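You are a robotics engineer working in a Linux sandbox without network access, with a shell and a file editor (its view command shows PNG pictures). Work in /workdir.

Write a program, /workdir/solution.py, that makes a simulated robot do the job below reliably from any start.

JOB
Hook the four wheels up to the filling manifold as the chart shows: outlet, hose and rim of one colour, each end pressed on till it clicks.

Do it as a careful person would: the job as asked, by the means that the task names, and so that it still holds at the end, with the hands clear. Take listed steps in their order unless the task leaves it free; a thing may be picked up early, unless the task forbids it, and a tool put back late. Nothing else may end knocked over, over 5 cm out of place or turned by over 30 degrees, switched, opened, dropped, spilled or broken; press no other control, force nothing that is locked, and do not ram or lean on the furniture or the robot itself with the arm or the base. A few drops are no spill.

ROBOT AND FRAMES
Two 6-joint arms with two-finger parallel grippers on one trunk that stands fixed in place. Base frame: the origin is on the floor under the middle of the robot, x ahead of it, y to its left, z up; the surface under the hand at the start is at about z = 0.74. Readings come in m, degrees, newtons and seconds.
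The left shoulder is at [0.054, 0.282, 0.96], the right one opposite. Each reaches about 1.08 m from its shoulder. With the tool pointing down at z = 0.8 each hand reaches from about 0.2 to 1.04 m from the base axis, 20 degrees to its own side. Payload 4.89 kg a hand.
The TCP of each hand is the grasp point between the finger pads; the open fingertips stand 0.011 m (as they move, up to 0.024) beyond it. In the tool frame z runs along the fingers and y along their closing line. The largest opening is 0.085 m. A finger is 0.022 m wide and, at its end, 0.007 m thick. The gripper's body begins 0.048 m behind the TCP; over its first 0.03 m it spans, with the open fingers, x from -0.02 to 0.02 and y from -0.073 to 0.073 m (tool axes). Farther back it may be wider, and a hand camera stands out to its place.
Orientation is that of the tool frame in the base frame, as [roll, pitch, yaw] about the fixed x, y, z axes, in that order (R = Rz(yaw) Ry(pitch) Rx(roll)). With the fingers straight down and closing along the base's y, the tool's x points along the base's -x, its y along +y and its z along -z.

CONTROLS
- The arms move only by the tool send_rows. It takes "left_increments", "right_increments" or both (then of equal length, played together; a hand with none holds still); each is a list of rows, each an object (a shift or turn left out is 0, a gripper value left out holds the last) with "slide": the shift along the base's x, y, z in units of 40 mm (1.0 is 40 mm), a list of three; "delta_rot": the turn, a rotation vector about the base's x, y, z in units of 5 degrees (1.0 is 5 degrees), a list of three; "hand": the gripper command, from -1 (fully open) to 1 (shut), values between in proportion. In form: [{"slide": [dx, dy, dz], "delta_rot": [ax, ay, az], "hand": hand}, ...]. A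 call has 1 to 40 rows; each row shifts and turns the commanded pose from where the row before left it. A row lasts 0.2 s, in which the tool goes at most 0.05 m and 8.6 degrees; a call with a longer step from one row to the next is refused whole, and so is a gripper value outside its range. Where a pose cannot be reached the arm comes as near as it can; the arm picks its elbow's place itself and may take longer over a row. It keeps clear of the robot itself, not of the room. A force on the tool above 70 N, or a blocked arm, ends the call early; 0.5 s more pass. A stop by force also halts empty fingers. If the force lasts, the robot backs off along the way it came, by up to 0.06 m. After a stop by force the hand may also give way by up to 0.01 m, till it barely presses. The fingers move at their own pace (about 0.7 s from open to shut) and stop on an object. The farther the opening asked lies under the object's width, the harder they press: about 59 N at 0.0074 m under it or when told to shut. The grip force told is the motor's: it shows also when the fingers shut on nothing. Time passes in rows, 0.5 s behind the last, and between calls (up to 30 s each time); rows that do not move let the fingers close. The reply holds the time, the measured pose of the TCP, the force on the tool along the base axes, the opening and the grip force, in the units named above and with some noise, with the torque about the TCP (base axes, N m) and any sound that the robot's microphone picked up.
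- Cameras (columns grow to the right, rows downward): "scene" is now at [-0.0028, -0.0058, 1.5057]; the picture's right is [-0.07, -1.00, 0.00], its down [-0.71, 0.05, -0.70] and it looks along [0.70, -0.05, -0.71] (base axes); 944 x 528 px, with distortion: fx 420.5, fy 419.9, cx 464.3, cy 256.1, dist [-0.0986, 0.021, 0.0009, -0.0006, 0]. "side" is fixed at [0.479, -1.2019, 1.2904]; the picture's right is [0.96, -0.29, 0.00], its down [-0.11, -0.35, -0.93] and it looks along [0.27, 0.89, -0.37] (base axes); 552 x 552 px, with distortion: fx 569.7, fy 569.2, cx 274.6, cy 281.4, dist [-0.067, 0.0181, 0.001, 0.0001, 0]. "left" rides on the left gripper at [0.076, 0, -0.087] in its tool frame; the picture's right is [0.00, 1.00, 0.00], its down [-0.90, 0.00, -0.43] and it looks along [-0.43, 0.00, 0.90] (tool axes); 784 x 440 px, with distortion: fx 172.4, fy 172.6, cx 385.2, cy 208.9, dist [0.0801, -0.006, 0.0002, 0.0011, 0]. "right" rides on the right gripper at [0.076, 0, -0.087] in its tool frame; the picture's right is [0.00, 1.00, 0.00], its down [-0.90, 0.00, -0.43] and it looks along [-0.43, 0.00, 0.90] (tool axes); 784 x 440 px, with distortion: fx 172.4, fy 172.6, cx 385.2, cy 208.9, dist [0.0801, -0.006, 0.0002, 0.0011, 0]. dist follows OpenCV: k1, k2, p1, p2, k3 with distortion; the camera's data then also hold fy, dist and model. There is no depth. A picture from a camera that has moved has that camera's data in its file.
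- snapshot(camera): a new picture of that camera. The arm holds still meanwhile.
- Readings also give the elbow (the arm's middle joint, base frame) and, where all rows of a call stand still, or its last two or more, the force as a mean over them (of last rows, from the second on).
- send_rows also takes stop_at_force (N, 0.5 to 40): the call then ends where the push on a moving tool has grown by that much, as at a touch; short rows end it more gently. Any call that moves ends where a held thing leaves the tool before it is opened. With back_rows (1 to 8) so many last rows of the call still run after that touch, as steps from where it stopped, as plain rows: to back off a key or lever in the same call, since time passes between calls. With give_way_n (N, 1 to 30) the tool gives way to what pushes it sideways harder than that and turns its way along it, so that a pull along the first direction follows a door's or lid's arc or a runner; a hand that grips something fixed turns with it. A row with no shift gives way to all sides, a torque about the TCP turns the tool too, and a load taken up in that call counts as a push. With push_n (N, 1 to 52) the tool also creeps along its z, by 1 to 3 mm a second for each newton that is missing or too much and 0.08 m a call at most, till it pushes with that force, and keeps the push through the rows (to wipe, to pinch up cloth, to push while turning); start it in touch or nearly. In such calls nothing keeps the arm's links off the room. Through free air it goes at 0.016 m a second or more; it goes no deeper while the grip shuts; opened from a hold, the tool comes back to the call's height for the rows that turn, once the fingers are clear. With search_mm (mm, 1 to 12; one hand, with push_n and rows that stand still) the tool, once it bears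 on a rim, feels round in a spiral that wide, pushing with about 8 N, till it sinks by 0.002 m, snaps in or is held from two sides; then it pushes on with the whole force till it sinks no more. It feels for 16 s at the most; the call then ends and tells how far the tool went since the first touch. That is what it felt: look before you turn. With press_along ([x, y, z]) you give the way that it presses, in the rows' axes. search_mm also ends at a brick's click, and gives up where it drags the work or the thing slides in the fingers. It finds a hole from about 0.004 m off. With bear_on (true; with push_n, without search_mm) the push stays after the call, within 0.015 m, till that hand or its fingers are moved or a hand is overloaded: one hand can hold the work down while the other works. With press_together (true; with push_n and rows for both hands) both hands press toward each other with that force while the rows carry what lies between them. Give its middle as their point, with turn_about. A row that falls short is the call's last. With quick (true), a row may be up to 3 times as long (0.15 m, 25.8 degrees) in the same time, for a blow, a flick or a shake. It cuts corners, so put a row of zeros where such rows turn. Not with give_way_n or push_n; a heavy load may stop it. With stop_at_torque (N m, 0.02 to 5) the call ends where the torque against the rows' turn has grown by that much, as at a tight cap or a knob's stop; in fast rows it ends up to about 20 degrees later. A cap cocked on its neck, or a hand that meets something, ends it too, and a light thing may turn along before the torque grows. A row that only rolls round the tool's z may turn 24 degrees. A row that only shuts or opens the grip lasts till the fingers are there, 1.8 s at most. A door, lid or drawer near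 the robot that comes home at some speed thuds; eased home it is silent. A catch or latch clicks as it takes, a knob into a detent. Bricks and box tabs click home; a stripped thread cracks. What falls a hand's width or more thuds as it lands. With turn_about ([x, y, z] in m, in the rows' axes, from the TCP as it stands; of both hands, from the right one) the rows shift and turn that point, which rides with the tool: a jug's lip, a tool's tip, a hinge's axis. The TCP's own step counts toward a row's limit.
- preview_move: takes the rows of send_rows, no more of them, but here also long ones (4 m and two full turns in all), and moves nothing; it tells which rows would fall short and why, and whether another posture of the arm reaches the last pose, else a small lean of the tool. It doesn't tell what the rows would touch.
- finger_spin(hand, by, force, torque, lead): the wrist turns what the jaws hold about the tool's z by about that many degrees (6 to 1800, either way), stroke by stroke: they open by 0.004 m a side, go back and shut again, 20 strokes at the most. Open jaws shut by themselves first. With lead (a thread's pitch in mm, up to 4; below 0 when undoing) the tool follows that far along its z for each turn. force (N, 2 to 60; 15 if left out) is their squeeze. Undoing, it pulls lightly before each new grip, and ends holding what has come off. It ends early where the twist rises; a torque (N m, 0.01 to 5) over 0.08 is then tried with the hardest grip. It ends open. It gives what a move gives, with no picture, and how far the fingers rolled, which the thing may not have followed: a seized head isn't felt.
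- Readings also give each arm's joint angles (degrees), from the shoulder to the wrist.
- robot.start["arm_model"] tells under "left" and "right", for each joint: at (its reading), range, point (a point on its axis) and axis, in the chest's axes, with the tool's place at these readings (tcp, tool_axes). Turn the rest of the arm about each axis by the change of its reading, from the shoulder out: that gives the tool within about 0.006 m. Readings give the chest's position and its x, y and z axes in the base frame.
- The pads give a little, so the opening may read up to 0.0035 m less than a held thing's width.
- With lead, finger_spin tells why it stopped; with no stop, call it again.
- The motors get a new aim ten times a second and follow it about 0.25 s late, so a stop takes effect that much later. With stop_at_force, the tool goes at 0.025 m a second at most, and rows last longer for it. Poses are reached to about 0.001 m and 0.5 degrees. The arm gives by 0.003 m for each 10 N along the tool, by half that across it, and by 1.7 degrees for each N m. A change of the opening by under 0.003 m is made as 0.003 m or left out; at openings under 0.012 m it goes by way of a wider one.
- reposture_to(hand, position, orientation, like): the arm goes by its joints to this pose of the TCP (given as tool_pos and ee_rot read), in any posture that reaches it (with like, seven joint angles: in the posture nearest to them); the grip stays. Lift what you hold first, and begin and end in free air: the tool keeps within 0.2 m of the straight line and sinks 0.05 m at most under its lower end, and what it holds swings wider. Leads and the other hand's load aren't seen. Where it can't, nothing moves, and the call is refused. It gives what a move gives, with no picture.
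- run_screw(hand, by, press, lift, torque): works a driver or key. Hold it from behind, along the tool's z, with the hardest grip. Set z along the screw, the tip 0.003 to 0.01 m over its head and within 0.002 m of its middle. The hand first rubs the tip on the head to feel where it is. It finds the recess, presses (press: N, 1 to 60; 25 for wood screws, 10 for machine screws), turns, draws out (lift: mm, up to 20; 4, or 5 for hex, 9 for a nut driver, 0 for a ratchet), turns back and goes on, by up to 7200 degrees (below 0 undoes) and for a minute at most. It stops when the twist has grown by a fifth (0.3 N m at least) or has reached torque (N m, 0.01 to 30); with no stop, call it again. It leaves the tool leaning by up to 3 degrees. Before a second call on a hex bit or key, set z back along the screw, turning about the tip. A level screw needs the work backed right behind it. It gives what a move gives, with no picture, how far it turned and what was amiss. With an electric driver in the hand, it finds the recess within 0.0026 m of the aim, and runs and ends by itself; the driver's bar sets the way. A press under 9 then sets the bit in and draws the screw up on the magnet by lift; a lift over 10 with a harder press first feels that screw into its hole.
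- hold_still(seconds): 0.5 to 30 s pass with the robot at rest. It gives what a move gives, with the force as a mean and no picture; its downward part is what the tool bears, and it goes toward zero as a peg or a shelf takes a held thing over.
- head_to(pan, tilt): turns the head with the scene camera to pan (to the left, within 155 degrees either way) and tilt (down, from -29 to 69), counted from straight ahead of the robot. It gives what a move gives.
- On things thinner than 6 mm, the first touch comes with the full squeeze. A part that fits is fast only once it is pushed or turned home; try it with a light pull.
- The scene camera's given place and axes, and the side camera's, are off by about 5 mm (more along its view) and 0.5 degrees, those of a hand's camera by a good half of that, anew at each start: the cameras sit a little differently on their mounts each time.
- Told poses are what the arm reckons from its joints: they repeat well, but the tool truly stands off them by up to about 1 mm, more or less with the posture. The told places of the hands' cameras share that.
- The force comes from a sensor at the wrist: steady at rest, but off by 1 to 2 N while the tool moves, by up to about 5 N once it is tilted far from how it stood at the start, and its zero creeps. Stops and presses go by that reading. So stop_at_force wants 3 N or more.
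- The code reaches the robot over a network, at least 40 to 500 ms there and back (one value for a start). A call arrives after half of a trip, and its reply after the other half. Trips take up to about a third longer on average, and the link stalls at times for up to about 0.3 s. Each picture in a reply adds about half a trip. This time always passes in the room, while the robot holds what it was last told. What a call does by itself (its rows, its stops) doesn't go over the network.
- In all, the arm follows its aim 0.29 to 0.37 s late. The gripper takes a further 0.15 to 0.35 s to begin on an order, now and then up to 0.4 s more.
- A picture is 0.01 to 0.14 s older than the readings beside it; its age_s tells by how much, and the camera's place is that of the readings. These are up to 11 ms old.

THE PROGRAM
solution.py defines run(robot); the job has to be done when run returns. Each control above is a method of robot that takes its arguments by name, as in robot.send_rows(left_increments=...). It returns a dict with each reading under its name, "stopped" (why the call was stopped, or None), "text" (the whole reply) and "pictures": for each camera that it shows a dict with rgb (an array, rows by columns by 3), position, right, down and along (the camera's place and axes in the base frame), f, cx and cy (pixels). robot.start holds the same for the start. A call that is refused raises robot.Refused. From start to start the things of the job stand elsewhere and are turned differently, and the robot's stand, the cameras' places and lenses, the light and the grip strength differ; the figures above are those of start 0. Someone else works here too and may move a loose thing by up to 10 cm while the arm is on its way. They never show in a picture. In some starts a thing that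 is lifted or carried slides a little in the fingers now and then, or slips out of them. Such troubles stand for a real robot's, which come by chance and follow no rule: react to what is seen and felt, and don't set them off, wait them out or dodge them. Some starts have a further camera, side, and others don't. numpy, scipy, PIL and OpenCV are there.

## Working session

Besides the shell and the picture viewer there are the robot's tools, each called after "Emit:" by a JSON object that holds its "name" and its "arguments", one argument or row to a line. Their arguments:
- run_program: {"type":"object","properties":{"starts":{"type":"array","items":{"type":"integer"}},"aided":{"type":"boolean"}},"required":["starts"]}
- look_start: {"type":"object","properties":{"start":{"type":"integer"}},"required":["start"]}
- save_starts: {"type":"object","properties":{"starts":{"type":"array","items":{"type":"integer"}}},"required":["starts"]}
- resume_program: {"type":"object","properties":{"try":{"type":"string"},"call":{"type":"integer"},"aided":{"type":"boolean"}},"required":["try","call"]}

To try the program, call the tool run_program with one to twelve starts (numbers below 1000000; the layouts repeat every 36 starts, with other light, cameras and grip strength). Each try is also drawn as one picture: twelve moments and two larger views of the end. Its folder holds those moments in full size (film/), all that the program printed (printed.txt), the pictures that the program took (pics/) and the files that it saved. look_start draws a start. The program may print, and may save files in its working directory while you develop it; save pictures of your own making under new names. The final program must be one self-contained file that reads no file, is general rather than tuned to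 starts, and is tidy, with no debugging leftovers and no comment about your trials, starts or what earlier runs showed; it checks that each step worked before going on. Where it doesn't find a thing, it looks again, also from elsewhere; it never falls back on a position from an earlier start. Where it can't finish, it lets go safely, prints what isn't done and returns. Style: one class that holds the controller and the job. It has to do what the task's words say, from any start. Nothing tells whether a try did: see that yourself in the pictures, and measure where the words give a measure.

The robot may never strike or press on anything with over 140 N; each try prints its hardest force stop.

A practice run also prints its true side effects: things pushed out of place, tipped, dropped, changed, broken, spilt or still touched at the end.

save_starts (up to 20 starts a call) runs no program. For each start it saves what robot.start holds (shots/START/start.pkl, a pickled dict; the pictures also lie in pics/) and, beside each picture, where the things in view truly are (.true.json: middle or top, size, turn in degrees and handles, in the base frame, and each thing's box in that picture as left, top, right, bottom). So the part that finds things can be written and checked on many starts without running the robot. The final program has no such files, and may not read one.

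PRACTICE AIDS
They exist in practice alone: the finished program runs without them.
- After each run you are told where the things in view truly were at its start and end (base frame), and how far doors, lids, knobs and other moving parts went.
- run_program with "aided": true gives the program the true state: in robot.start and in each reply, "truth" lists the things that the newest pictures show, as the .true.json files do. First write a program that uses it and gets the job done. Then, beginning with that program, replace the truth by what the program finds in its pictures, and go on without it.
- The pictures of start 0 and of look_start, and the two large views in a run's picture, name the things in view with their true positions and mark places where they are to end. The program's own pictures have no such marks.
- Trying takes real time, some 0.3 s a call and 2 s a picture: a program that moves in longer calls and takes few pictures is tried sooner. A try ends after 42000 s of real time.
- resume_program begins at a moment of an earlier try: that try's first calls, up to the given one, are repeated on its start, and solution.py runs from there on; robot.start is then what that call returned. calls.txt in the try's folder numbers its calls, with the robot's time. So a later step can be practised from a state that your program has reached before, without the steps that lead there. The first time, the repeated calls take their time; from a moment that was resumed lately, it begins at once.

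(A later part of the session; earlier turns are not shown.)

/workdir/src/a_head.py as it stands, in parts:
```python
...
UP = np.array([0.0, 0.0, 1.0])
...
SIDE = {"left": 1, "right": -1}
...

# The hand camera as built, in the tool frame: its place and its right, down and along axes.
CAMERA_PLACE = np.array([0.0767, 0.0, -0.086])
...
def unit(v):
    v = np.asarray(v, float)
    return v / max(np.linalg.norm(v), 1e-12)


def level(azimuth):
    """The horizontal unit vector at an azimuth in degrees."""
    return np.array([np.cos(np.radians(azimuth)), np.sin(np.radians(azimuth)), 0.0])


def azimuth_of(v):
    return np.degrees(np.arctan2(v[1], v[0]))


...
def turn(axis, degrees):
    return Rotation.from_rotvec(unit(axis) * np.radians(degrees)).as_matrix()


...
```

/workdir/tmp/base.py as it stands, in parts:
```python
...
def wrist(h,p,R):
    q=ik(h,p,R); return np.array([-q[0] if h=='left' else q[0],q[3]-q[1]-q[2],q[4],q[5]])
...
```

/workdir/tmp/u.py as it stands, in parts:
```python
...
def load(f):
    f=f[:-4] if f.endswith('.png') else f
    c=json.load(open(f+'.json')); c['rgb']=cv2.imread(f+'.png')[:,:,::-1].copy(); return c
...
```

```bash
cd /workdir && cat tmp/base.py && cat tmp/u.py && cat tmp/mont.py && tail -60 solution.py
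```

```text
import numpy as np, pickle
from scipy.spatial.transform import Rotation as Rot
np.set_printoptions(precision=4,suppress=True,linewidth=200)
def unit(v):
    v=np.array(v,float); return v/np.linalg.norm(v)
def pose(r,h):
    return np.array(r[h+'_tool_pos']), Rot.from_euler('xyz',r[h+'_ee_rot'],degrees=True).as_matrix()
def frame(z,xh):
    z=unit(z); x=np.array(xh,float); x-=z*(x@z); x=unit(x)
    return np.column_stack([x,np.cross(z,x),z])
DOWN=np.array([0,0,-1.]); UP=-DOWN
class C:
    def __init__(s,robot):
        s.robot=robot; s.r=robot.start; s.n=0
    def show(s,h,tag=''):
        r=s.r
        known=('time_s','left_','right_','chest','head','left joints','right joints')
        extra=[l for l in r['text'].split('\n') if not l.startswith(known+('stopped',))]
        print(tag,h,'t',r['time_s'],r[h+'_tool_pos'],r[h+'_ee_rot'],'F',r[h+'_force'],'M',r[h+'_moment'],'w',r[h+'_gripper_width'],r[h+'_gripper_force'],'q',r[h+'_joint angles'],'STOP' if r['stopped'] else '',(r['stopped'] or '')[:70],extra)
    def rows(s,h,rows,tag='',**kw):
        s.r=s.robot.send_rows(**{h+'_increments':rows},**kw); s.show(h,tag)
    def move(s,h,p,R=None,hand=None,v=0.04,tag='',**kw):
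        p0,R0=pose(s.r,h)
        if R is None: R=R0
        d=np.array(p)-p0; w=Rot.from_matrix(R@R0.T).as_rotvec(degrees=True)
        n=int(max(np.linalg.norm(d)/v,np.linalg.norm(w)/8))+1
        row={'slide':list(d/n/0.04),'delta_rot':list(w/n/5)}
        if hand is not None: row['hand']=hand
        s.rows(h,[row]*n,tag+' to %s'%np.round(p,4),**kw)
    def by(s,h,d,**kw):
        s.move(h,pose(s.r,h)[0]+np.array(d),**kw)
    def grip(s,h,v):
        s.rows(h,[{'hand':v}],'grip')
    def snap(s,*cs):
        for c in cs:
            r=s.robot.snapshot(camera=c); s.n+=1
            if 'truth' in r: s.truth={t['name']:t for t in r['truth']}
            pickle.dump((r,{k:v for k,v in s.r.items() if k!='pictures'}),open(f'snap{s.n:03d}.pkl','wb'))
    def tell(s,*names):
        for k,t in s.truth.items():
            if any(n in k for n in names): print('   T',{a:b for a,b in t.items() if a not in('box','size')})
    def pick(s,h,c,a,tilt=45,off=0.0):
        a=unit(a); t=np.radians(tilt)
        R=frame(a*np.sin(t)+DOWN*np.cos(t),a)
        low=R@np.array([-0.011,0,0.0235])
        p=np.array([c[0],c[1],0.7415])-low+a*off
        s.move(h,p-R[:,2]*0.04+UP*0.05,R,hand=0.05)
        s.snap(h)
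        s.move(h,p-R[:,2]*0.02,R)
        s.move(h,p,R,v=0.01)
        s.snap(h)
        s.grip(h,1); s.snap(h)
        p1,R1=pose(s.r,h)
        return R1.T@(np.array(c)-p1), R1.T@a
def upright(az,tilt=45):
    t=np.radians(90-tilt); az=np.radians(az)
    return frame(np.array([np.cos(az),np.sin(az),0])*np.sin(t)+DOWN*np.cos(t),DOWN)
def ik(h,p,R):
    sg=1 if h=='left' else -1
    z=R[:,2]; W=np.array(p)-0.2418*z-np.array([0.06,0.42*sg,0.96])
    r=np.hypot(W[0],W[1]); psi=np.arctan2(W[1],W[0])+sg*np.arcsin(0.134/r)
    f=np.array([np.cos(psi),np.sin(psi),0]); l=np.array([-f[1],f[0],0])
    e=unit(np.cross(z,l)); V=W-0.1*e; u,v=V@f,V[2]
    c=(u*u+v*v-0.425**2-0.392**2)/(2*0.425*0.392)
    q4=np.arccos(np.clip(c,-1,1)); q2=np.arctan2(u,v)-np.arctan2(0.392*np.sin(q4),0.425+0.392*np.cos(q4))
    al=np.arctan2(e[2],e@f)
    q7=sg*np.arctan2(np.cross(-e,R[:,0])@-z,-e@R[:,0])
    return np.degrees([-sg*psi,q2,q4,q2+q4+al,np.arccos(-sg*z@l),q7])
def orient(h,psi,al,q6,q7):
    sg=1 if h=='left' else -1
    return (Rot.from_euler('ZYX',[psi,-al,sg*(q6-90)],degrees=True)*Rot.from_euler('z',sg*q7,degrees=True)).as_matrix()@np.diag([-1,1,-1.])
def wrist(h,p,R):
    q=ik(h,p,R); return np.array([-q[0] if h=='left' else q[0],q[3]-q[1]-q[2],q[4],q[5]])
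def swing(s,h,p,R,hand=None,tag=''):
    p0,R0=pose(s.r,h); w0=wrist(h,p0,R0); w1=wrist(h,p,R); p=np.array(p)
    n=int(max(np.linalg.norm(p-p0)/0.03,np.linalg.norm(w1-w0)/6.5))+1
    rows=[]; Rp=R0
    for k in range(1,n+1):
        Rk=orient(h,*(w0+(w1-w0)*k/n))
        row={'slide':list((p-p0)/n/0.04),'delta_rot':list(Rot.from_matrix(Rk@Rp.T).as_rotvec(degrees=True)/5)}; Rp=Rk
        if hand is not None: row['hand']=hand
        rows.append(row)
    for i in range(0,n,40): s.rows(h,rows[i:i+40],tag+' swing %s'%np.round(p,4))
C.swing=swing
import cv2,json,numpy as np
def load(f):
    f=f[:-4] if f.endswith('.png') else f
    c=json.load(open(f+'.json')); c['rgb']=cv2.imread(f+'.png')[:,:,::-1].copy(); return c
def Rm(c): return np.array([c['right'],c['down'],c['along']],float)
def K(c): return np.array([[c['f'],0,c['cx']],[0,c['fy'],c['cy']],[0,0,1.]])
def proj(c,P):
    P=np.atleast_2d(P).astype(float); q=(P-np.array(c['position']))@Rm(c).T
    x=q[:,0]/q[:,2]; y=q[:,1]/q[:,2]; k1,k2,p1,p2,k3=c['dist']; r2=x*x+y*y; g=1+k1*r2+k2*r2*r2+k3*r2**3
    return np.stack([c['f']*(x*g+2*p1*x*y+p2*(r2+2*x*x))+c['cx'],c['fy']*(y*g+p1*(r2+2*y*y)+2*p2*x*y)+c['cy']],1)
def ray(c,uv):
    p=cv2.undistortPointsIter(np.array(uv,float).reshape(-1,1,2),K(c),np.array(c['dist'],float),None,None,(3,50,1e-9)).reshape(-1,2)
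    d=np.column_stack([p,np.ones(len(p))])@Rm(c); return d/np.linalg.norm(d,axis=1,keepdims=True)
def tri(obs):
    A=np.zeros((3,3)); b=np.zeros(3)
    for c,uv in obs:
        d=ray(c,uv)[0]; M=np.eye(3)-np.outer(d,d); A+=M; b+=M@np.array(c['position'])
    P=np.linalg.solve(A,b); return P,[np.round(proj(c,P)[0]-uv,1) for c,uv in obs]
def plane(c,O,U,V,su,sv,res=0.0001):
    u=np.arange(su[0],su[1],res); v=np.arange(sv[0],sv[1],res); uu,vv=np.meshgrid(u,v)
    P=np.array(O)+uu.reshape(-1,1)*np.array(U)+vv.reshape(-1,1)*np.array(V)
    p=proj(c,P).reshape(len(v),len(u),2).astype(np.float32)
    return cv2.remap(c['rgb'],p[...,0],p[...,1],cv2.INTER_CUBIC)[:,:,::-1].copy()
def grid(im,step=50):
    for x in range(0,im.shape[1],step): im[:8 if x%(2*step) else 16,x]=(255,0,255); im[::step,x]=(255,0,255)
    for y in range(0,im.shape[0],step): im[y,:8 if y%(2*step) else 16]=(255,0,255)
    return im
import cv2,sys,numpy as np
# usage: mont.py out cols scale [crop x0,y0,x1,y1|-] files...
out,cols,sc,crop=sys.argv[1],int(sys.argv[2]),float(sys.argv[3]),sys.argv[4]
ims=[]
for f in sys.argv[5:]:
    im=cv2.imread(f)
    if crop!='-':
        x0,y0,x1,y1=map(int,crop.split(',')); im=im[y0:y1,x0:x1]
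    im=cv2.resize(im,None,fx=sc,fy=sc,interpolation=cv2.INTER_CUBIC if sc>1 else cv2.INTER_AREA)
    cv2.putText(im,f.split('/')[-1][:-4],(3,14),0,0.5,(255,0,255),1)
    ims.append(im)
H=max(i.shape[0] for i in ims); W=max(i.shape[1] for i in ims)
rows=(len(ims)+cols-1)//cols
M=np.zeros((H*rows,W*cols,3),np.uint8)
for k,i in enumerate(ims): M[k//cols*H:k//cols*H+i.shape[0],k%cols*W:k%cols*W+i.shape[1]]=i
cv2.imwrite(out,M)
    q4=np.arccos(np.clip(c,-1,1)); q2=np.arctan2(u,v)-np.arctan2(0.392*np.sin(q4),0.425+0.392*np.cos(q4))
    al=np.arctan2(e[2],e@f)
    q7=sg*np.arctan2(np.cross(-e,R[:,0])@-z,-e@R[:,0])
    return np.degrees([-sg*psi,q2,q4,q2+q4+al,np.arccos(-sg*z@l),q7])
def orient(h,psi,al,q6,q7):
    sg=1 if h=='left' else -1
    return (Rot.from_euler('ZYX',[psi,-al,sg*(q6-90)],degrees=True)*Rot.from_euler('z',sg*q7,degrees=True)).as_matrix()@np.diag([-1,1,-1.])
def wrist(h,p,R):
    q=ik(h,p,R); return np.array([-q[0] if h=='left' else q[0],q[3]-q[1]-q[2],q[4],q[5]])
def swing(s,h,p,R,hand=None,tag=''):
    p0,R0=pose(s.r,h); w0=wrist(h,p0,R0); w1=wrist(h,p,R); p=np.array(p)
    n=int(max(np.linalg.norm(p-p0)/0.03,np.linalg.norm(w1-w0)/6.5))+1
    rows=[]; Rp=R0
    for k in range(1,n+1):
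        Rk=orient(h,*(w0+(w1-w0)*k/n))
        row={'slide':list((p-p0)/n/0.04),'delta_rot':list(Rot.from_matrix(Rk@Rp.T).as_rotvec(degrees=True)/5)}; Rp=Rk
        if hand is not None: row['hand']=hand
        rows.append(row)
    for i in range(0,n,40): s.rows(h,rows[i:i+40],tag+' swing %s'%np.round(p,4))
C.swing=swing
import sys,io
def run(robot):
    c=C(robot)
    log=open('log.txt','w'); so=sys.stdout; sys.stdout=log
    c.swing('left',[0.62,0.12,0.95],frame(DOWN,[-1,0,0]),hand=0.55)
    c.swing('right',[0.62,-0.06,1.08],frame([0,0.94,-0.34],[0,0,-1]) if 0 else frame([0,0.97,0.1],[0,0,1]))
    c.snap('right'); c.grip('left',-1); c.snap('right')
    c.swing('left',[0.62,0.12,0.95],frame(DOWN,[0,1,0])); c.snap('right')
    c.grip('left',0.15); c.snap('right');c.grip('left',0.55); c.snap('right')
    c.swing('right',[0.6,-0.45,1.05],frame(DOWN,[-1,0,0]))
    h='left'
    # red hose: plug first, then chuck
    a=unit([np.cos(np.radians(90)),np.sin(np.radians(90)),0]); ctr=np.array([0.655,0.405,0.749])
    c.swing(h,[0.66,0.36,0.9],frame(a+DOWN,a))
    g,ax=c.pick(h,ctr-a*0.0065,a)
    c.by(h,[0,0,0.03],v=0.02); c.by(h,[0,-0.1,0.08])
    R=upright(-30); tip=g+ax*0.0355; o=np.array([0.800,0.075,0.808])
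    c.swing(h,o+UP*0.05-R@tip,R); c.move(h,o+UP*0.005-R@tip,R)
    c.rows(h,[{}]*5,'SEARCH',push_n=12,search_mm=5,press_along=[0,0,-1])
    for f in (20,28,36,44,52):
        if 'snap' in c.r['text']: break
        c.rows(h,[{}]*10,'PUSH',push_n=f,press_along=[0,0,-1])
    c.rows(h,[{}]*2)
    c.grip(h,0.2); p,R=pose(c.r,h); c.move(h,p-R[:,2]*0.06); c.snap('side',h); c.tell('red')
    T=c.truth; cc=np.array(T['red valve chuck']['centre']); e=min(T['red filling hose']['corners'],key=lambda q:np.linalg.norm(q-cc))
    a=cc-e; a[2]=0; a=unit(a)
    if abs(np.linalg.norm(cc-e)-0.0215)>0.003: a=np.array([0,-1.,0])
    c.by(h,[-0.05,0,0.1]); c.swing(h,cc-a*0.06+UP*0.2,frame(a+DOWN,a))
    g,ax=c.pick(h,cc,a)
    c.by(h,[0,0,0.03],v=0.02); c.by(h,[0,0.05,0.08]); c.snap('side')
    R=upright(-30); tip=g+ax*0.0215; o=np.array([0.822,0.265,0.818])
    c.swing(h,[0.66,0.2,0.9],R); c.snap('side')
    c.swing(h,o+UP*0.06-R@tip,R); c.snap(h); c.move(h,o+UP*0.005-R@tip,R); c.snap('side',h)
    c.rows(h,[{}]*5,'SEARCH',push_n=12,search_mm=5,press_along=[0,0,-1])
    for f in (20,28,36,44,52):
        if 'snap' in c.r['text']: break
        c.rows(h,[{}]*10,'PUSH',push_n=f,press_along=[0,0,-1])
    c.rows(h,[{}]*2)
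    c.grip(h,0.2); p,R=pose(c.r,h); c.move(h,p-R[:,2]*0.06); c.by(h,[-0.1,0.1,0.1]); c.snap('side','scene',h); c.tell('red')
    sys.stdout=so; log.close()
```

View /workdir/shots/0/pics/000_scene.png

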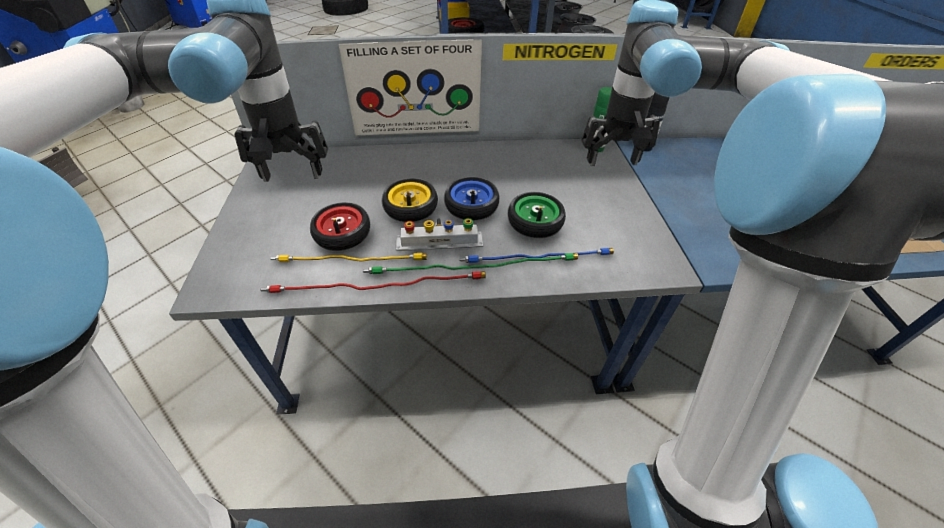

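```bash
cd /workdir && ls shots/0/pics runs/008_start0 runs/008_start0/pics && cat shots/0/pics/000_scene.true.json | head -c 3000; cat tmp/cal2.py
```

```text
runs/008_start0:
calls.txt
film
film.png
log.txt
pics
printed.txt
snap001.pkl
snap002.pkl
snap003.pkl
snap004.pkl
snap005.pkl
snap006.pkl
snap007.pkl
snap008.pkl
snap009.pkl
snap010.pkl
snap011.pkl
snap012.pkl
snap013.pkl
snap014.pkl
snap015.pkl
snap016.pkl
snap017.pkl
snap018.pkl
snap019.pkl
snap020.pkl
snap021.pkl
solution.py

runs/008_start0/pics:
000_left.json
000_left.png
000_right.json
000_right.png
000_scene.json
000_scene.png
000_side.json
000_side.png
004_right.json
004_right.png
006_right.json
006_right.png
009_right.json
009_right.png
011_right.json
011_right.png
013_right.json
013_right.png
018_left.json
018_left.png
022_left.json
022_left.png
024_left.json
024_left.png
041_side.json
041_side.png
042_left.json
042_left.png
047_left.json
047_left.png
050_left.json
050_left.png
053_left.json
053_left.png
056_side.json
056_side.png
059_side.json
059_side.png
061_left.json
061_left.png
063_side.json
063_side.png
064_left.json
064_left.png
078_side.json
078_side.png
079_scene.json
079_scene.png
080_left.json
080_left.png

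shots/0/pics:
000_left.json
000_left.png
000_left.true.json
000_right.json
000_right.png
000_right.true.json
000_scene.json
000_scene.png
000_scene.true.json
000_side.json
000_side.png
000_side.true.json
{"time_s": 0.0, "things": [{"name": "red filling hose", "centre": [0.659, 0.156, 0.744], "corners": [[0.655, 0.376, 0.749], [0.655, 0.376, 0.749], [0.666, -0.064, 0.749], [0.666, -0.064, 0.749]], "top_z": 0.749, "box": [284, 275, 468, 290]}, {"name": "red hose plug", "centre": [0.655, 0.405, 0.749], "size": [0.018, 0.018, 0.058], "yaw": -172.0, "tilt": 90, "foot_top_z": [0.74, 0.758], "box": [260, 285, 285, 293]}, {"name": "red valve chuck", "centre": [0.666, -0.086, 0.749], "size": [0.018, 0.018, 0.043], "yaw": -175.0, "tilt": 90, "foot_top_z": [0.74, 0.758], "box": [468, 271, 486, 280]}, {"name": "green filling hose", "centre": [0.706, -0.086, 0.744], "corners": [[0.7, 0.134, 0.749], [0.7, 0.134, 0.749], [0.712, -0.306, 0.749], [0.712, -0.306, 0.749]], "top_z": 0.749, "box": [386, 256, 561, 271]}, {"name": "green hose plug", "centre": [0.699, 0.163, 0.749], "size": [0.018, 0.018, 0.058], "yaw": -171.0, "tilt": 90, "foot_top_z": [0.74, 0.758], "box": [363, 266, 387, 274]}, {"name": "green valve chuck", "centre": [0.713, -0.328, 0.749], "size": [0.018, 0.018, 0.043], "yaw": -174.0, "tilt": 90, "foot_top_z": [0.74, 0.758], "box": [561, 253, 578, 261]}, {"name": "yellow filling hose", "centre": [0.75, 0.227, 0.745], "corners": [[0.755, 0.377, 0.749], [0.741, 0.077, 0.749], [0.741, 0.077, 0.749], [0.755, 0.377, 0.749]], "top_z": 0.749, "box": [292, 255, 410, 262]}, {"name": "yellow hose plug", "centre": [0.757, 0.406, 0.749], "size": [0.018, 0.018, 0.058], "yaw": -175.0, "tilt": 90, "foot_top_z": [0.74, 0.758], "box": [271, 255, 293, 262]}, {"name": "yellow valve chuck", "centre":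 [0.74, 0.056, 0.749], "size": [0.018, 0.018, 0.043], "yaw": -179.0, "tilt": 90, "foot_top_z": [0.74, 0.758], "box": [410, 253, 426, 260]}, {"name": "blue filling hose", "centre": [0.726, -0.255, 0.745], "corners": [[0.722, -0.105, 0.749], [0.722, -0.105, 0.749], [0.726, -0.405, 0.749], [0.726, -0.405, 0.749]], "top_z": 0.749, "box": [482, 250, 597, 260]}, {"name": "blue hose plug", "centre": [0.722, -0.076, 0.749], "size": [0.018, 0.018, 0.058], "yaw": -171.0, "tilt": 90, "foot_top_z": [0.74, 0.758], "box": [460, 255, 482, 263]}, {"name": "blue valve chuck", "centre": [0.726, -0.427, 0.749], "size": [0.018, 0.018, 0.043], "yaw": -174.0, "tilt": 90, "foot_top_z": [0.74, 0.758], "box": [597, 248, 614, 255]}, {"name": "green-rimmed wheel", "centre": [0.867, -0.271, 0.779], "size": [0.161, 0.161, 0.078], "yaw": -93.0, "tilt": 0, "foot_top_z": [0.74, 0.818], "box": [508, 192, 566, 238]}, {"name": "red-rimmed wheel", "centre": [0.855, 0.265, 0.779], "size": [0.161, 0.161, 0.078], "yaw": -90.0, "tilt": 0, "foot_top_z": [0.74, 0.818], "box": [310, 202, 370, 251]}]}import sys; sys.path.insert(0,'tmp')
import numpy as np,pickle,cv2,json
EDGES_HERE=np.zeros((1,2,3))
exec(open('src/a_head.py').read()+open('src/b_vision.py').read())
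np.set_printoptions(precision=4,suppress=True,linewidth=200)
P=[pickle.load(open(f'shots/{s}/start.pkl','rb'))['pictures'][h] for s in range(36) for h in('left','right')]
v=Record(lens=lens_of(P[0]),place=CAMERA_PLACE,axes=CAMERA_AXES)
def bp(u,ax,val):
    r=rays_of(v,[(385+(u[0]+.5)/6-.5-3.3,215+(u[1]+.5)/6-.5-1.8)])[0]; return v.place+r*(val-v.place[ax])/r[ax]
# direction: outside is to the left when walking (image, y down)
E=[[bp((418,136),0,.011),bp((474,138),0,.011)],
   [bp((388,240),2,.011),bp((404,152),2,.011)],
   [bp((526,574),0,-.011),bp((400,316),0,-.011)],
   [bp((515,905),0,.0195),bp((596,655),0,.0195)],
   [bp((180,728),2,-.048),bp((284,732),2,-.048)],
   [bp((55,763),2,-.048),bp((148,733),2,-.048)],
   [bp((491,148),0,.011),bp((513,177),0,.011)]]
GRIPPER_EDGES=np.array(E)
def offs(p,err):
    lens=v.lens; along=np.linspace(0,1,7)[None,:,None]
    half=GRIPPER_EDGES[:,None,0]*(1-along)+GRIPPER_EDGES[:,None,1]*along
    e=(np.concatenate([half,half[:,::-1]*(1,-1,1)])-CAMERA_PLACE)@CAMERA_AXES.T
    s=pixels_of(lens,(e-err[3:])@Rotation.from_rotvec(err[:3]).as_matrix().T); run=np.gradient(s,axis=1)
    n=np.stack([run[...,1],-run[...,0]],-1)/np.linalg.norm(run,axis=-1,keepdims=True)
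    st=np.arange(-3,3.1,.25); rise=gaussian_filter1d(sample(np.sqrt(p['rgb'].max(2)/255.),s[...,None,:]+st[:,None]*n[...,None,:]),3,order=1,mode='nearest')
    pk=np.clip(rise-0.6*rise.max(-1,keepdims=True),0,None)+1e-12
    f=pk@st/pk.sum(-1); f[rise.max(-1)<0.025]=np.nan; return f,n,s
for it in range(5):
    M=np.array([mount_error([p]) for p in P]); print('mean',M.mean(0),'std',M.std(0))
    O=[offs(p,m) for p,m in zip(P,M)]; F=np.array([o[0] for o in O]); k=len(E)
    med=np.nanmedian(F,0); print(' res',np.nanmedian(np.abs(F-med)).round(2),np.abs(med).max().round(2), np.nanmean(med,1).round(2))
    m=(med[:k]+med[k:,::-1])/2; n=O[0][1][:k]
    for i in range(k):
        a,b=np.polyfit(np.linspace(0,1,7),m[i],1)
        for j,o in enumerate((b,a+b)):
            loc=(GRIPPER_EDGES[i,j]-CAMERA_PLACE)@CAMERA_AXES.T; u=pixels_of(v.lens,loc[None])[0]+o*n[i,3]
            GRIPPER_EDGES[i,j]=CAMERA_PLACE+rays_of(v,[u])[0]*loc[2]
    mm=M.mean(0); mm[[1,2,3]]=0
    loc=((GRIPPER_EDGES-CAMERA_PLACE)@CAMERA_AXES.T-mm[3:])@Rotation.from_rotvec(mm[:3]).as_matrix().T
    GRIPPER_EDGES=loc@CAMERA_AXES+CAMERA_PLACE
print(GRIPPER_EDGES.round(5).tolist()); np.save('tmp/edges.npy',GRIPPER_EDGES); np.save('tmp/mounts.npy',M)
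print(np.abs(M).max(0))
import glob
for f in sorted(glob.glob('runs/008_start0/snap*.pkl'))[::2]:
    s,r=pickle.load(open(f,'rb'))
    for h,c in s['pictures'].items():
        if h in SIDE:
            R=Rotation.from_euler('xyz',r[h+'_ee_rot'],degrees=True).as_matrix(); print(h,R.T@(c['position']-np.array(r[h+'_tool_pos'])))
```

```bash
cd /workdir && python tmp/mont.py tmp/a.png 2 1.6 150,0,620,330 runs/008_start0/pics/018_left.png runs/008_start0/pics/024_left.png runs/008_start0/pics/047_left.png runs/008_start0/pics/061_left.png runs/008_start0/pics/042_left.png runs/008_start0/pics/080_left.png; python - <<'E'
import pickle
s=pickle.load(open('shots/0/start.pkl','rb'))
for j in s['arm_model']['left']['joints'] if 'joints' in s['arm_model']['left'] else s['arm_model']['left'].items(): print(j)
print(s.keys()); print({k:v for k,v in s['pictures']['left'].items() if k!='rgb'})
E
```

```text
('at', [2.4, 12.88, 0.0, 84.02, 97.01, 90.01, 2.47])
('range', [[-170.0, 170.0], [-95.0, 112.0], [0.0, 0.0], [2.0, 164.0], [-66.0, 273.0], [-170.0, 170.0], [-175.0, 175.0]])
('point', [[0.06, 0.42, 0.0], [0.0542, 0.2821, 0.0], [0.0542, 0.2821, 0.0], [0.1544, 0.409, 0.4143], [0.5432, 0.3927, 0.3672], [0.5379, 0.2658, 0.3672], [0.638, 0.2617, 0.2674]])
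('axis', [[0.0, 0.0, -1.0], [0.0419, 0.9991, 0.0], [0.0, 0.0, 0.0], [0.0419, 0.9991, 0.0], [-0.0419, -0.9991, 0.0], [0.9991, -0.0419, 0.0019], [-0.0019, -0.0001, 1.0]])
('slides', [False, False, False, False, False, False, False])
('tcp', [0.6382, 0.2617, 0.1254])
('tool_axes', [[-1.0, -0.0012, -0.0019], [-0.0012, 1.0, 0.0001], [0.0019, 0.0001, -1.0]])
dict_keys(['stopped', 'text', 'time_s', 'left_tool_pos', 'left_ee_rot', 'left_force', 'left_moment', 'left_gripper_width', 'left_gripper_force', 'left_joint angles', 'left_elbow', 'right_tool_pos', 'right_ee_rot', 'right_force', 'right_moment', 'right_gripper_width', 'right_gripper_force', 'right_joint angles', 'right_elbow', 'chest position', 'chest axes', 'head pan, tilt', 'pictures', 'arm_model'])
{'position': array([0.5617, 0.2609, 1.1709]), 'right': array([-1.6e-03,  1.0e+00, -5.0e-04]), 'down': array([0.9023, 0.0016, 0.4312]), 'along': array([ 4.312e-01,  3.000e-04, -9.023e-01]), 'f': 172.4, 'cx': 385.2, 'cy': 208.9, 'fy': 172.6, 'dist': array([ 0.0801, -0.006 ,  0.0002,  0.0011,  0.    ]), 'model': 'radial', 'age_s': 0.039}
```

View /workdir/tmp/a.png

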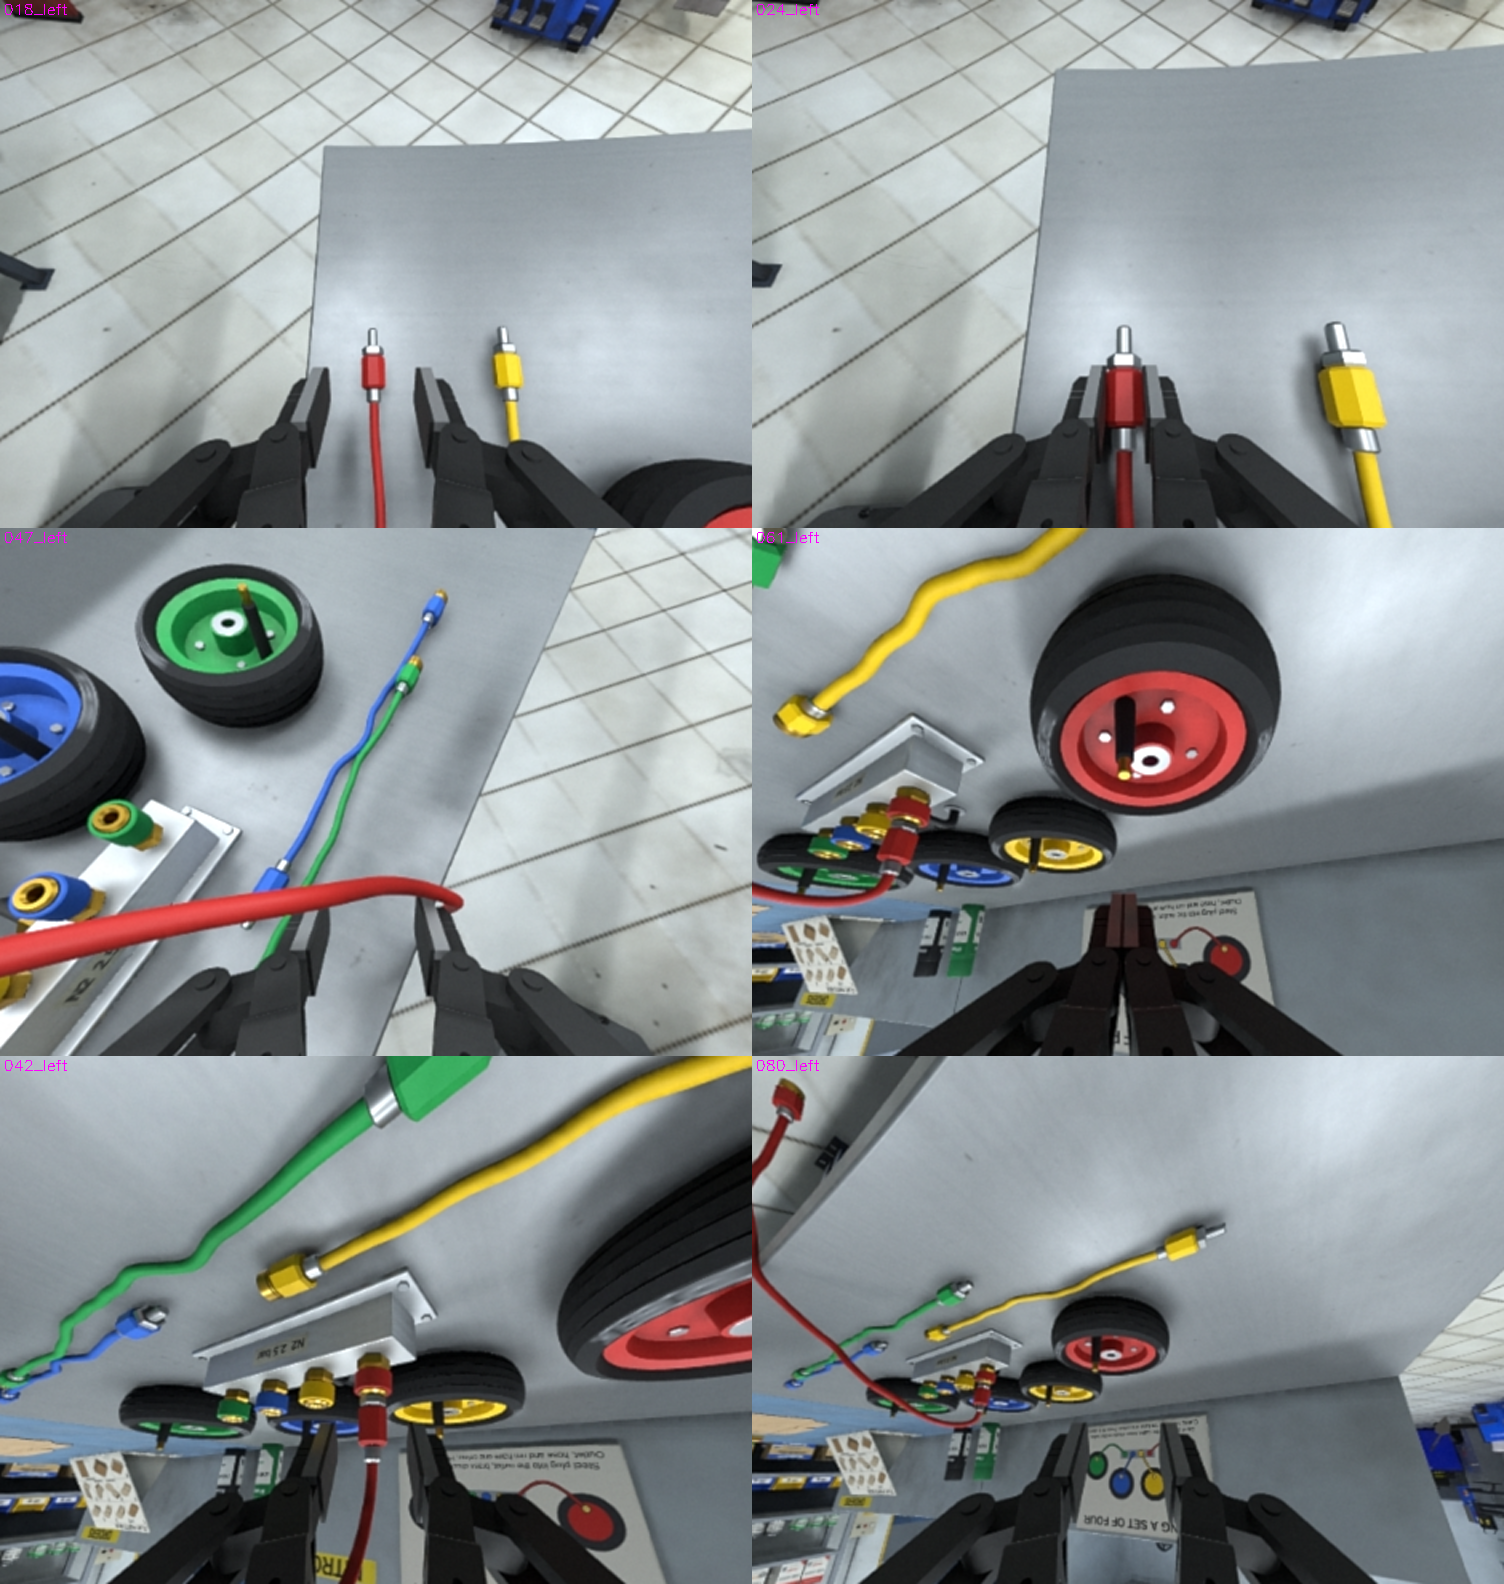

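```bash
cd /workdir && df -h . | tail -1 && python - <<'E'
import numpy as np,re
E=np.load('tmp/edges.npy').round(5)
txt="[\n"+"".join("    %s,\n"%e.tolist() for e in E)+"]"
s=open('src/a_head.py').read().replace('EDGES_HERE',txt)
open('src/a_head.py','w').write(s)
E
cat > src/d_arm.py <<'E'

# ---------------------------------------------------------------- the arms

def leaning(azimuth, lean):
    """The tool pointing down with its camera looking toward an azimuth, leaning that way by some degrees."""
    return turn(UP, azimuth) @ turn((0, 1, 0), -lean) @ np.diag([-1.0, 1.0, -1.0])


def posture(hand, position, rotation):
    """The arm at a pose: its wrist angles, the middles of its wrist joints and the reach it has to spare."""
    side, z = SIDE[hand], rotation[:, 2]
    last = position - 0.2418 * z
    from_base = last - (0.06, 0.42 * side, 0.96)
    heading = azimuth_of(from_base) + side * np.degrees(np.arcsin(min(0.134 / np.hypot(*from_base[:2]), 1)))
    ahead, left = level(heading), level(heading + 90)
    link = unit(np.cross(z, left))
    middle = last - 0.1 * link
    span = np.hypot((from_base - 0.1 * link) @ ahead, middle[2] - 0.96)
    angles = np.degrees([np.radians(heading), np.arctan2(link[2], link @ ahead), np.arcsin(z @ left),
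                         np.arctan2(np.cross(link, rotation[:, 0]) @ z, -link @ rotation[:, 0])])
    return Record(angles=angles, joints=np.array([last, middle, middle + 0.127 * side * left]), spare=0.817 - span)


def wrist_rotation(angles):
    """The tool's rotation at the wrist angles that posture gives."""
    heading, pitch, sway, roll = angles
    return (Rotation.from_euler("ZYX", [heading, -pitch, sway], degrees=True).as_matrix()
            @ turn(UP, roll) @ np.diag([-1.0, 1.0, -1.0]))


def reachable(hand, position, rotation, spare=0.012):
    arm = posture(hand, position, rotation)
    _, pitch, sway, roll = np.abs(arm.angles)
    return arm.spare > spare and pitch < 95 and sway < 72 and roll < 168


def between(hand, start, end):
    """Poses from one to another, a row apart, with the wrist's joints turning evenly."""
    first, last = posture(hand, *start).angles, posture(hand, *end).angles
    count = 1 + int(max(np.linalg.norm(end[0] - start[0]) / ROW_SHIFT, np.abs(last - first).sum() / ROW_TURN))
    return [(start[0] + (end[0] - start[0]) * part, wrist_rotation(first + (last - first) * part))
            for part in np.arange(1, count + 1) / count]


def rows_through(poses):
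    return [{"slide": ((p1 - p0) / 0.04).tolist(),
             "delta_rot": (Rotation.from_matrix(r1 @ r0.T).as_rotvec(degrees=True) / 5).tolist()}
            for (p0, r0), (p1, r1) in zip(poses, poses[1:])]


def grip_value(opening):
    return float(np.interp(opening, [0, 0.0195, 0.0405, OPEN], [1, 0.55, 0.05, -1]))

E
python - <<'E'
s=open('/workdir/src/a_head.py').read()
s=s.replace("# The hand camera as built","OPEN = 0.085\nROW_SHIFT, ROW_TURN = 0.035, 8.0\n\n# The hand camera as built")
open('/workdir/src/a_head.py','w').write(s)
E
cat > tmp/dev_tail.py <<'E'


import pickle as _pk, time as _tm
class _Proxy:
    def __init__(s, robot):
        s._r = robot; s.start = robot.start; s.Refused = robot.Refused
        s._f = open('calls.pkl', 'wb'); s._n = 0; s._save('start', {}, robot.start)
    def _save(s, name, kw, r):
        q = dict(r)
        if q.get('pictures'): q['pictures'] = {k: {a: b for a, b in p.items() if a != 'rgb'} for k, p in q['pictures'].items()}
        _pk.dump((name, kw, q), s._f); s._f.flush()
    def __getattr__(s, name):
        def call(**kw):
            s._n += 1
            try:
                r = getattr(s._r, name)(**kw)
            except s.Refused as e:
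                LOG('   #%d REFUSED' % s._n, name, e); s._save(name, kw, {'refused': str(e)}); raise
            s._save(name, kw, r)
            if name == 'snapshot': LOG('   #%d snap' % s._n, kw['camera'])
            else:
                known = ('time_s', 'left_', 'right_', 'chest', 'head', 'left joints', 'right joints', 'stopped')
                extra = [l[:110] for l in r['text'].split('\n') if l and not l.startswith(known)]
                for h in ('left', 'right'):
                    if h + '_increments' in kw:
                        LOG('   #%d' % s._n, h[0], 't%.0f' % r['time_s'], len(kw[h + '_increments']), {k: v for k, v in kw.items() if 'incr' not in k} or '', r[h + '_tool_pos'], 'F', r[h + '_force'], 'w', r[h + '_gripper_width'], (r['stopped'] or '')[:60], extra or '')
            return r
        return call
_logf = None
def LOG(*a):
    if _logf: print(*a, file=_logf, flush=True)
_run = run
def run(robot):
    global _logf
    np.set_printoptions(precision=4, suppress=True, linewidth=200)
    _logf = open('log.txt', 'w'); t0 = _tm.time()
    try:
        _run(_Proxy(robot))
    finally:
        LOG('real', _tm.time() - t0, 'cpu', _tm.process_time())
E
cat > tmp/exp1.py <<'E'

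def run(robot):
    r = robot.start
    def pose(h): return np.array(r[h+'_tool_pos']), Rotation.from_euler('xyz', r[h+'_ee_rot'], degrees=True).as_matrix()
    def both(targets):
        nonlocal r
        rows = {h: rows_through([pose(h)] + between(h, pose(h), t)) for h, t in targets.items()}
        n = max(map(len, rows.values()))
        r = robot.send_rows(**{h+'_increments': v + [{}]*(n-len(v)+1) for h, v in rows.items()})
        for h in targets: robot.snapshot(camera=h)
    for z in (1.0, 0.93):
        for x, y, lean in ((0.70, 0.14, 8), (0.86, 0.24, 5), (0.70, 0.42, 8)):
            both({h: (np.array([x, y*s, z]), leaning(0, lean)) for h, s in SIDE.items()})
    both({h: (np.array([0.88, 0.2*s, 0.88]), leaning(-20*s, 0)) for h, s in SIDE.items()})
    both({h: (np.array([0.85, 0.1*s+0.02, 0.88]), leaning(0, 0)) for h, s in SIDE.items()})
    robot.snapshot(camera='scene')
E
cat src/a_head.py src/d_arm.py tmp/exp1.py tmp/dev_tail.py > solution.py
python - <<'E'
exec(open('/workdir/solution.py').read())
rng=np.random.default_rng(0)
import sys; sys.path.insert(0,'/workdir/tmp')
import base
for i in range(5):
    h=['left','right'][i%2]; p=np.array([0.75,0.2*SIDE[h],0.85]); R=leaning(rng.uniform(-150,150),rng.uniform(-50,50))@turn(UP,10)
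    a=posture(h,p,R); print(a.angles,a.spare,base.wrist(h,p,R),np.abs(wrist_rotation(a.angles)-R).max())
E
```

```text
/dev/vda        252G  1.8G   80G   3% /
[ -1.7897 -17.2954 -15.4325  30.5171] 0.13171790968907204 [ -1.7897 -17.2954  74.5675  30.5171] 2.220446049250313e-16
[  -3.6871   37.999    32.4995 -155.4826] 0.3468036732490683 [ -3.6871  37.999   57.5005 155.4826] 4.440892098500626e-16
[-18.7247 -18.7172  37.4851 109.1071] 0.11828084163306418 [-18.7247 -18.7172 127.4851 109.1071] 1.249000902703301e-16
[ 3.3604 20.3883 10.7681 16.6885] 0.28604692282638355 [  3.3604  20.3883  79.2319 -16.6885] 1.1102230246251565e-16
[-12.8345  40.4876  17.5148   9.4188] 0.32114186949102974 [-12.8345  40.4876 107.5148   9.4188] 2.220446049250313e-16
```

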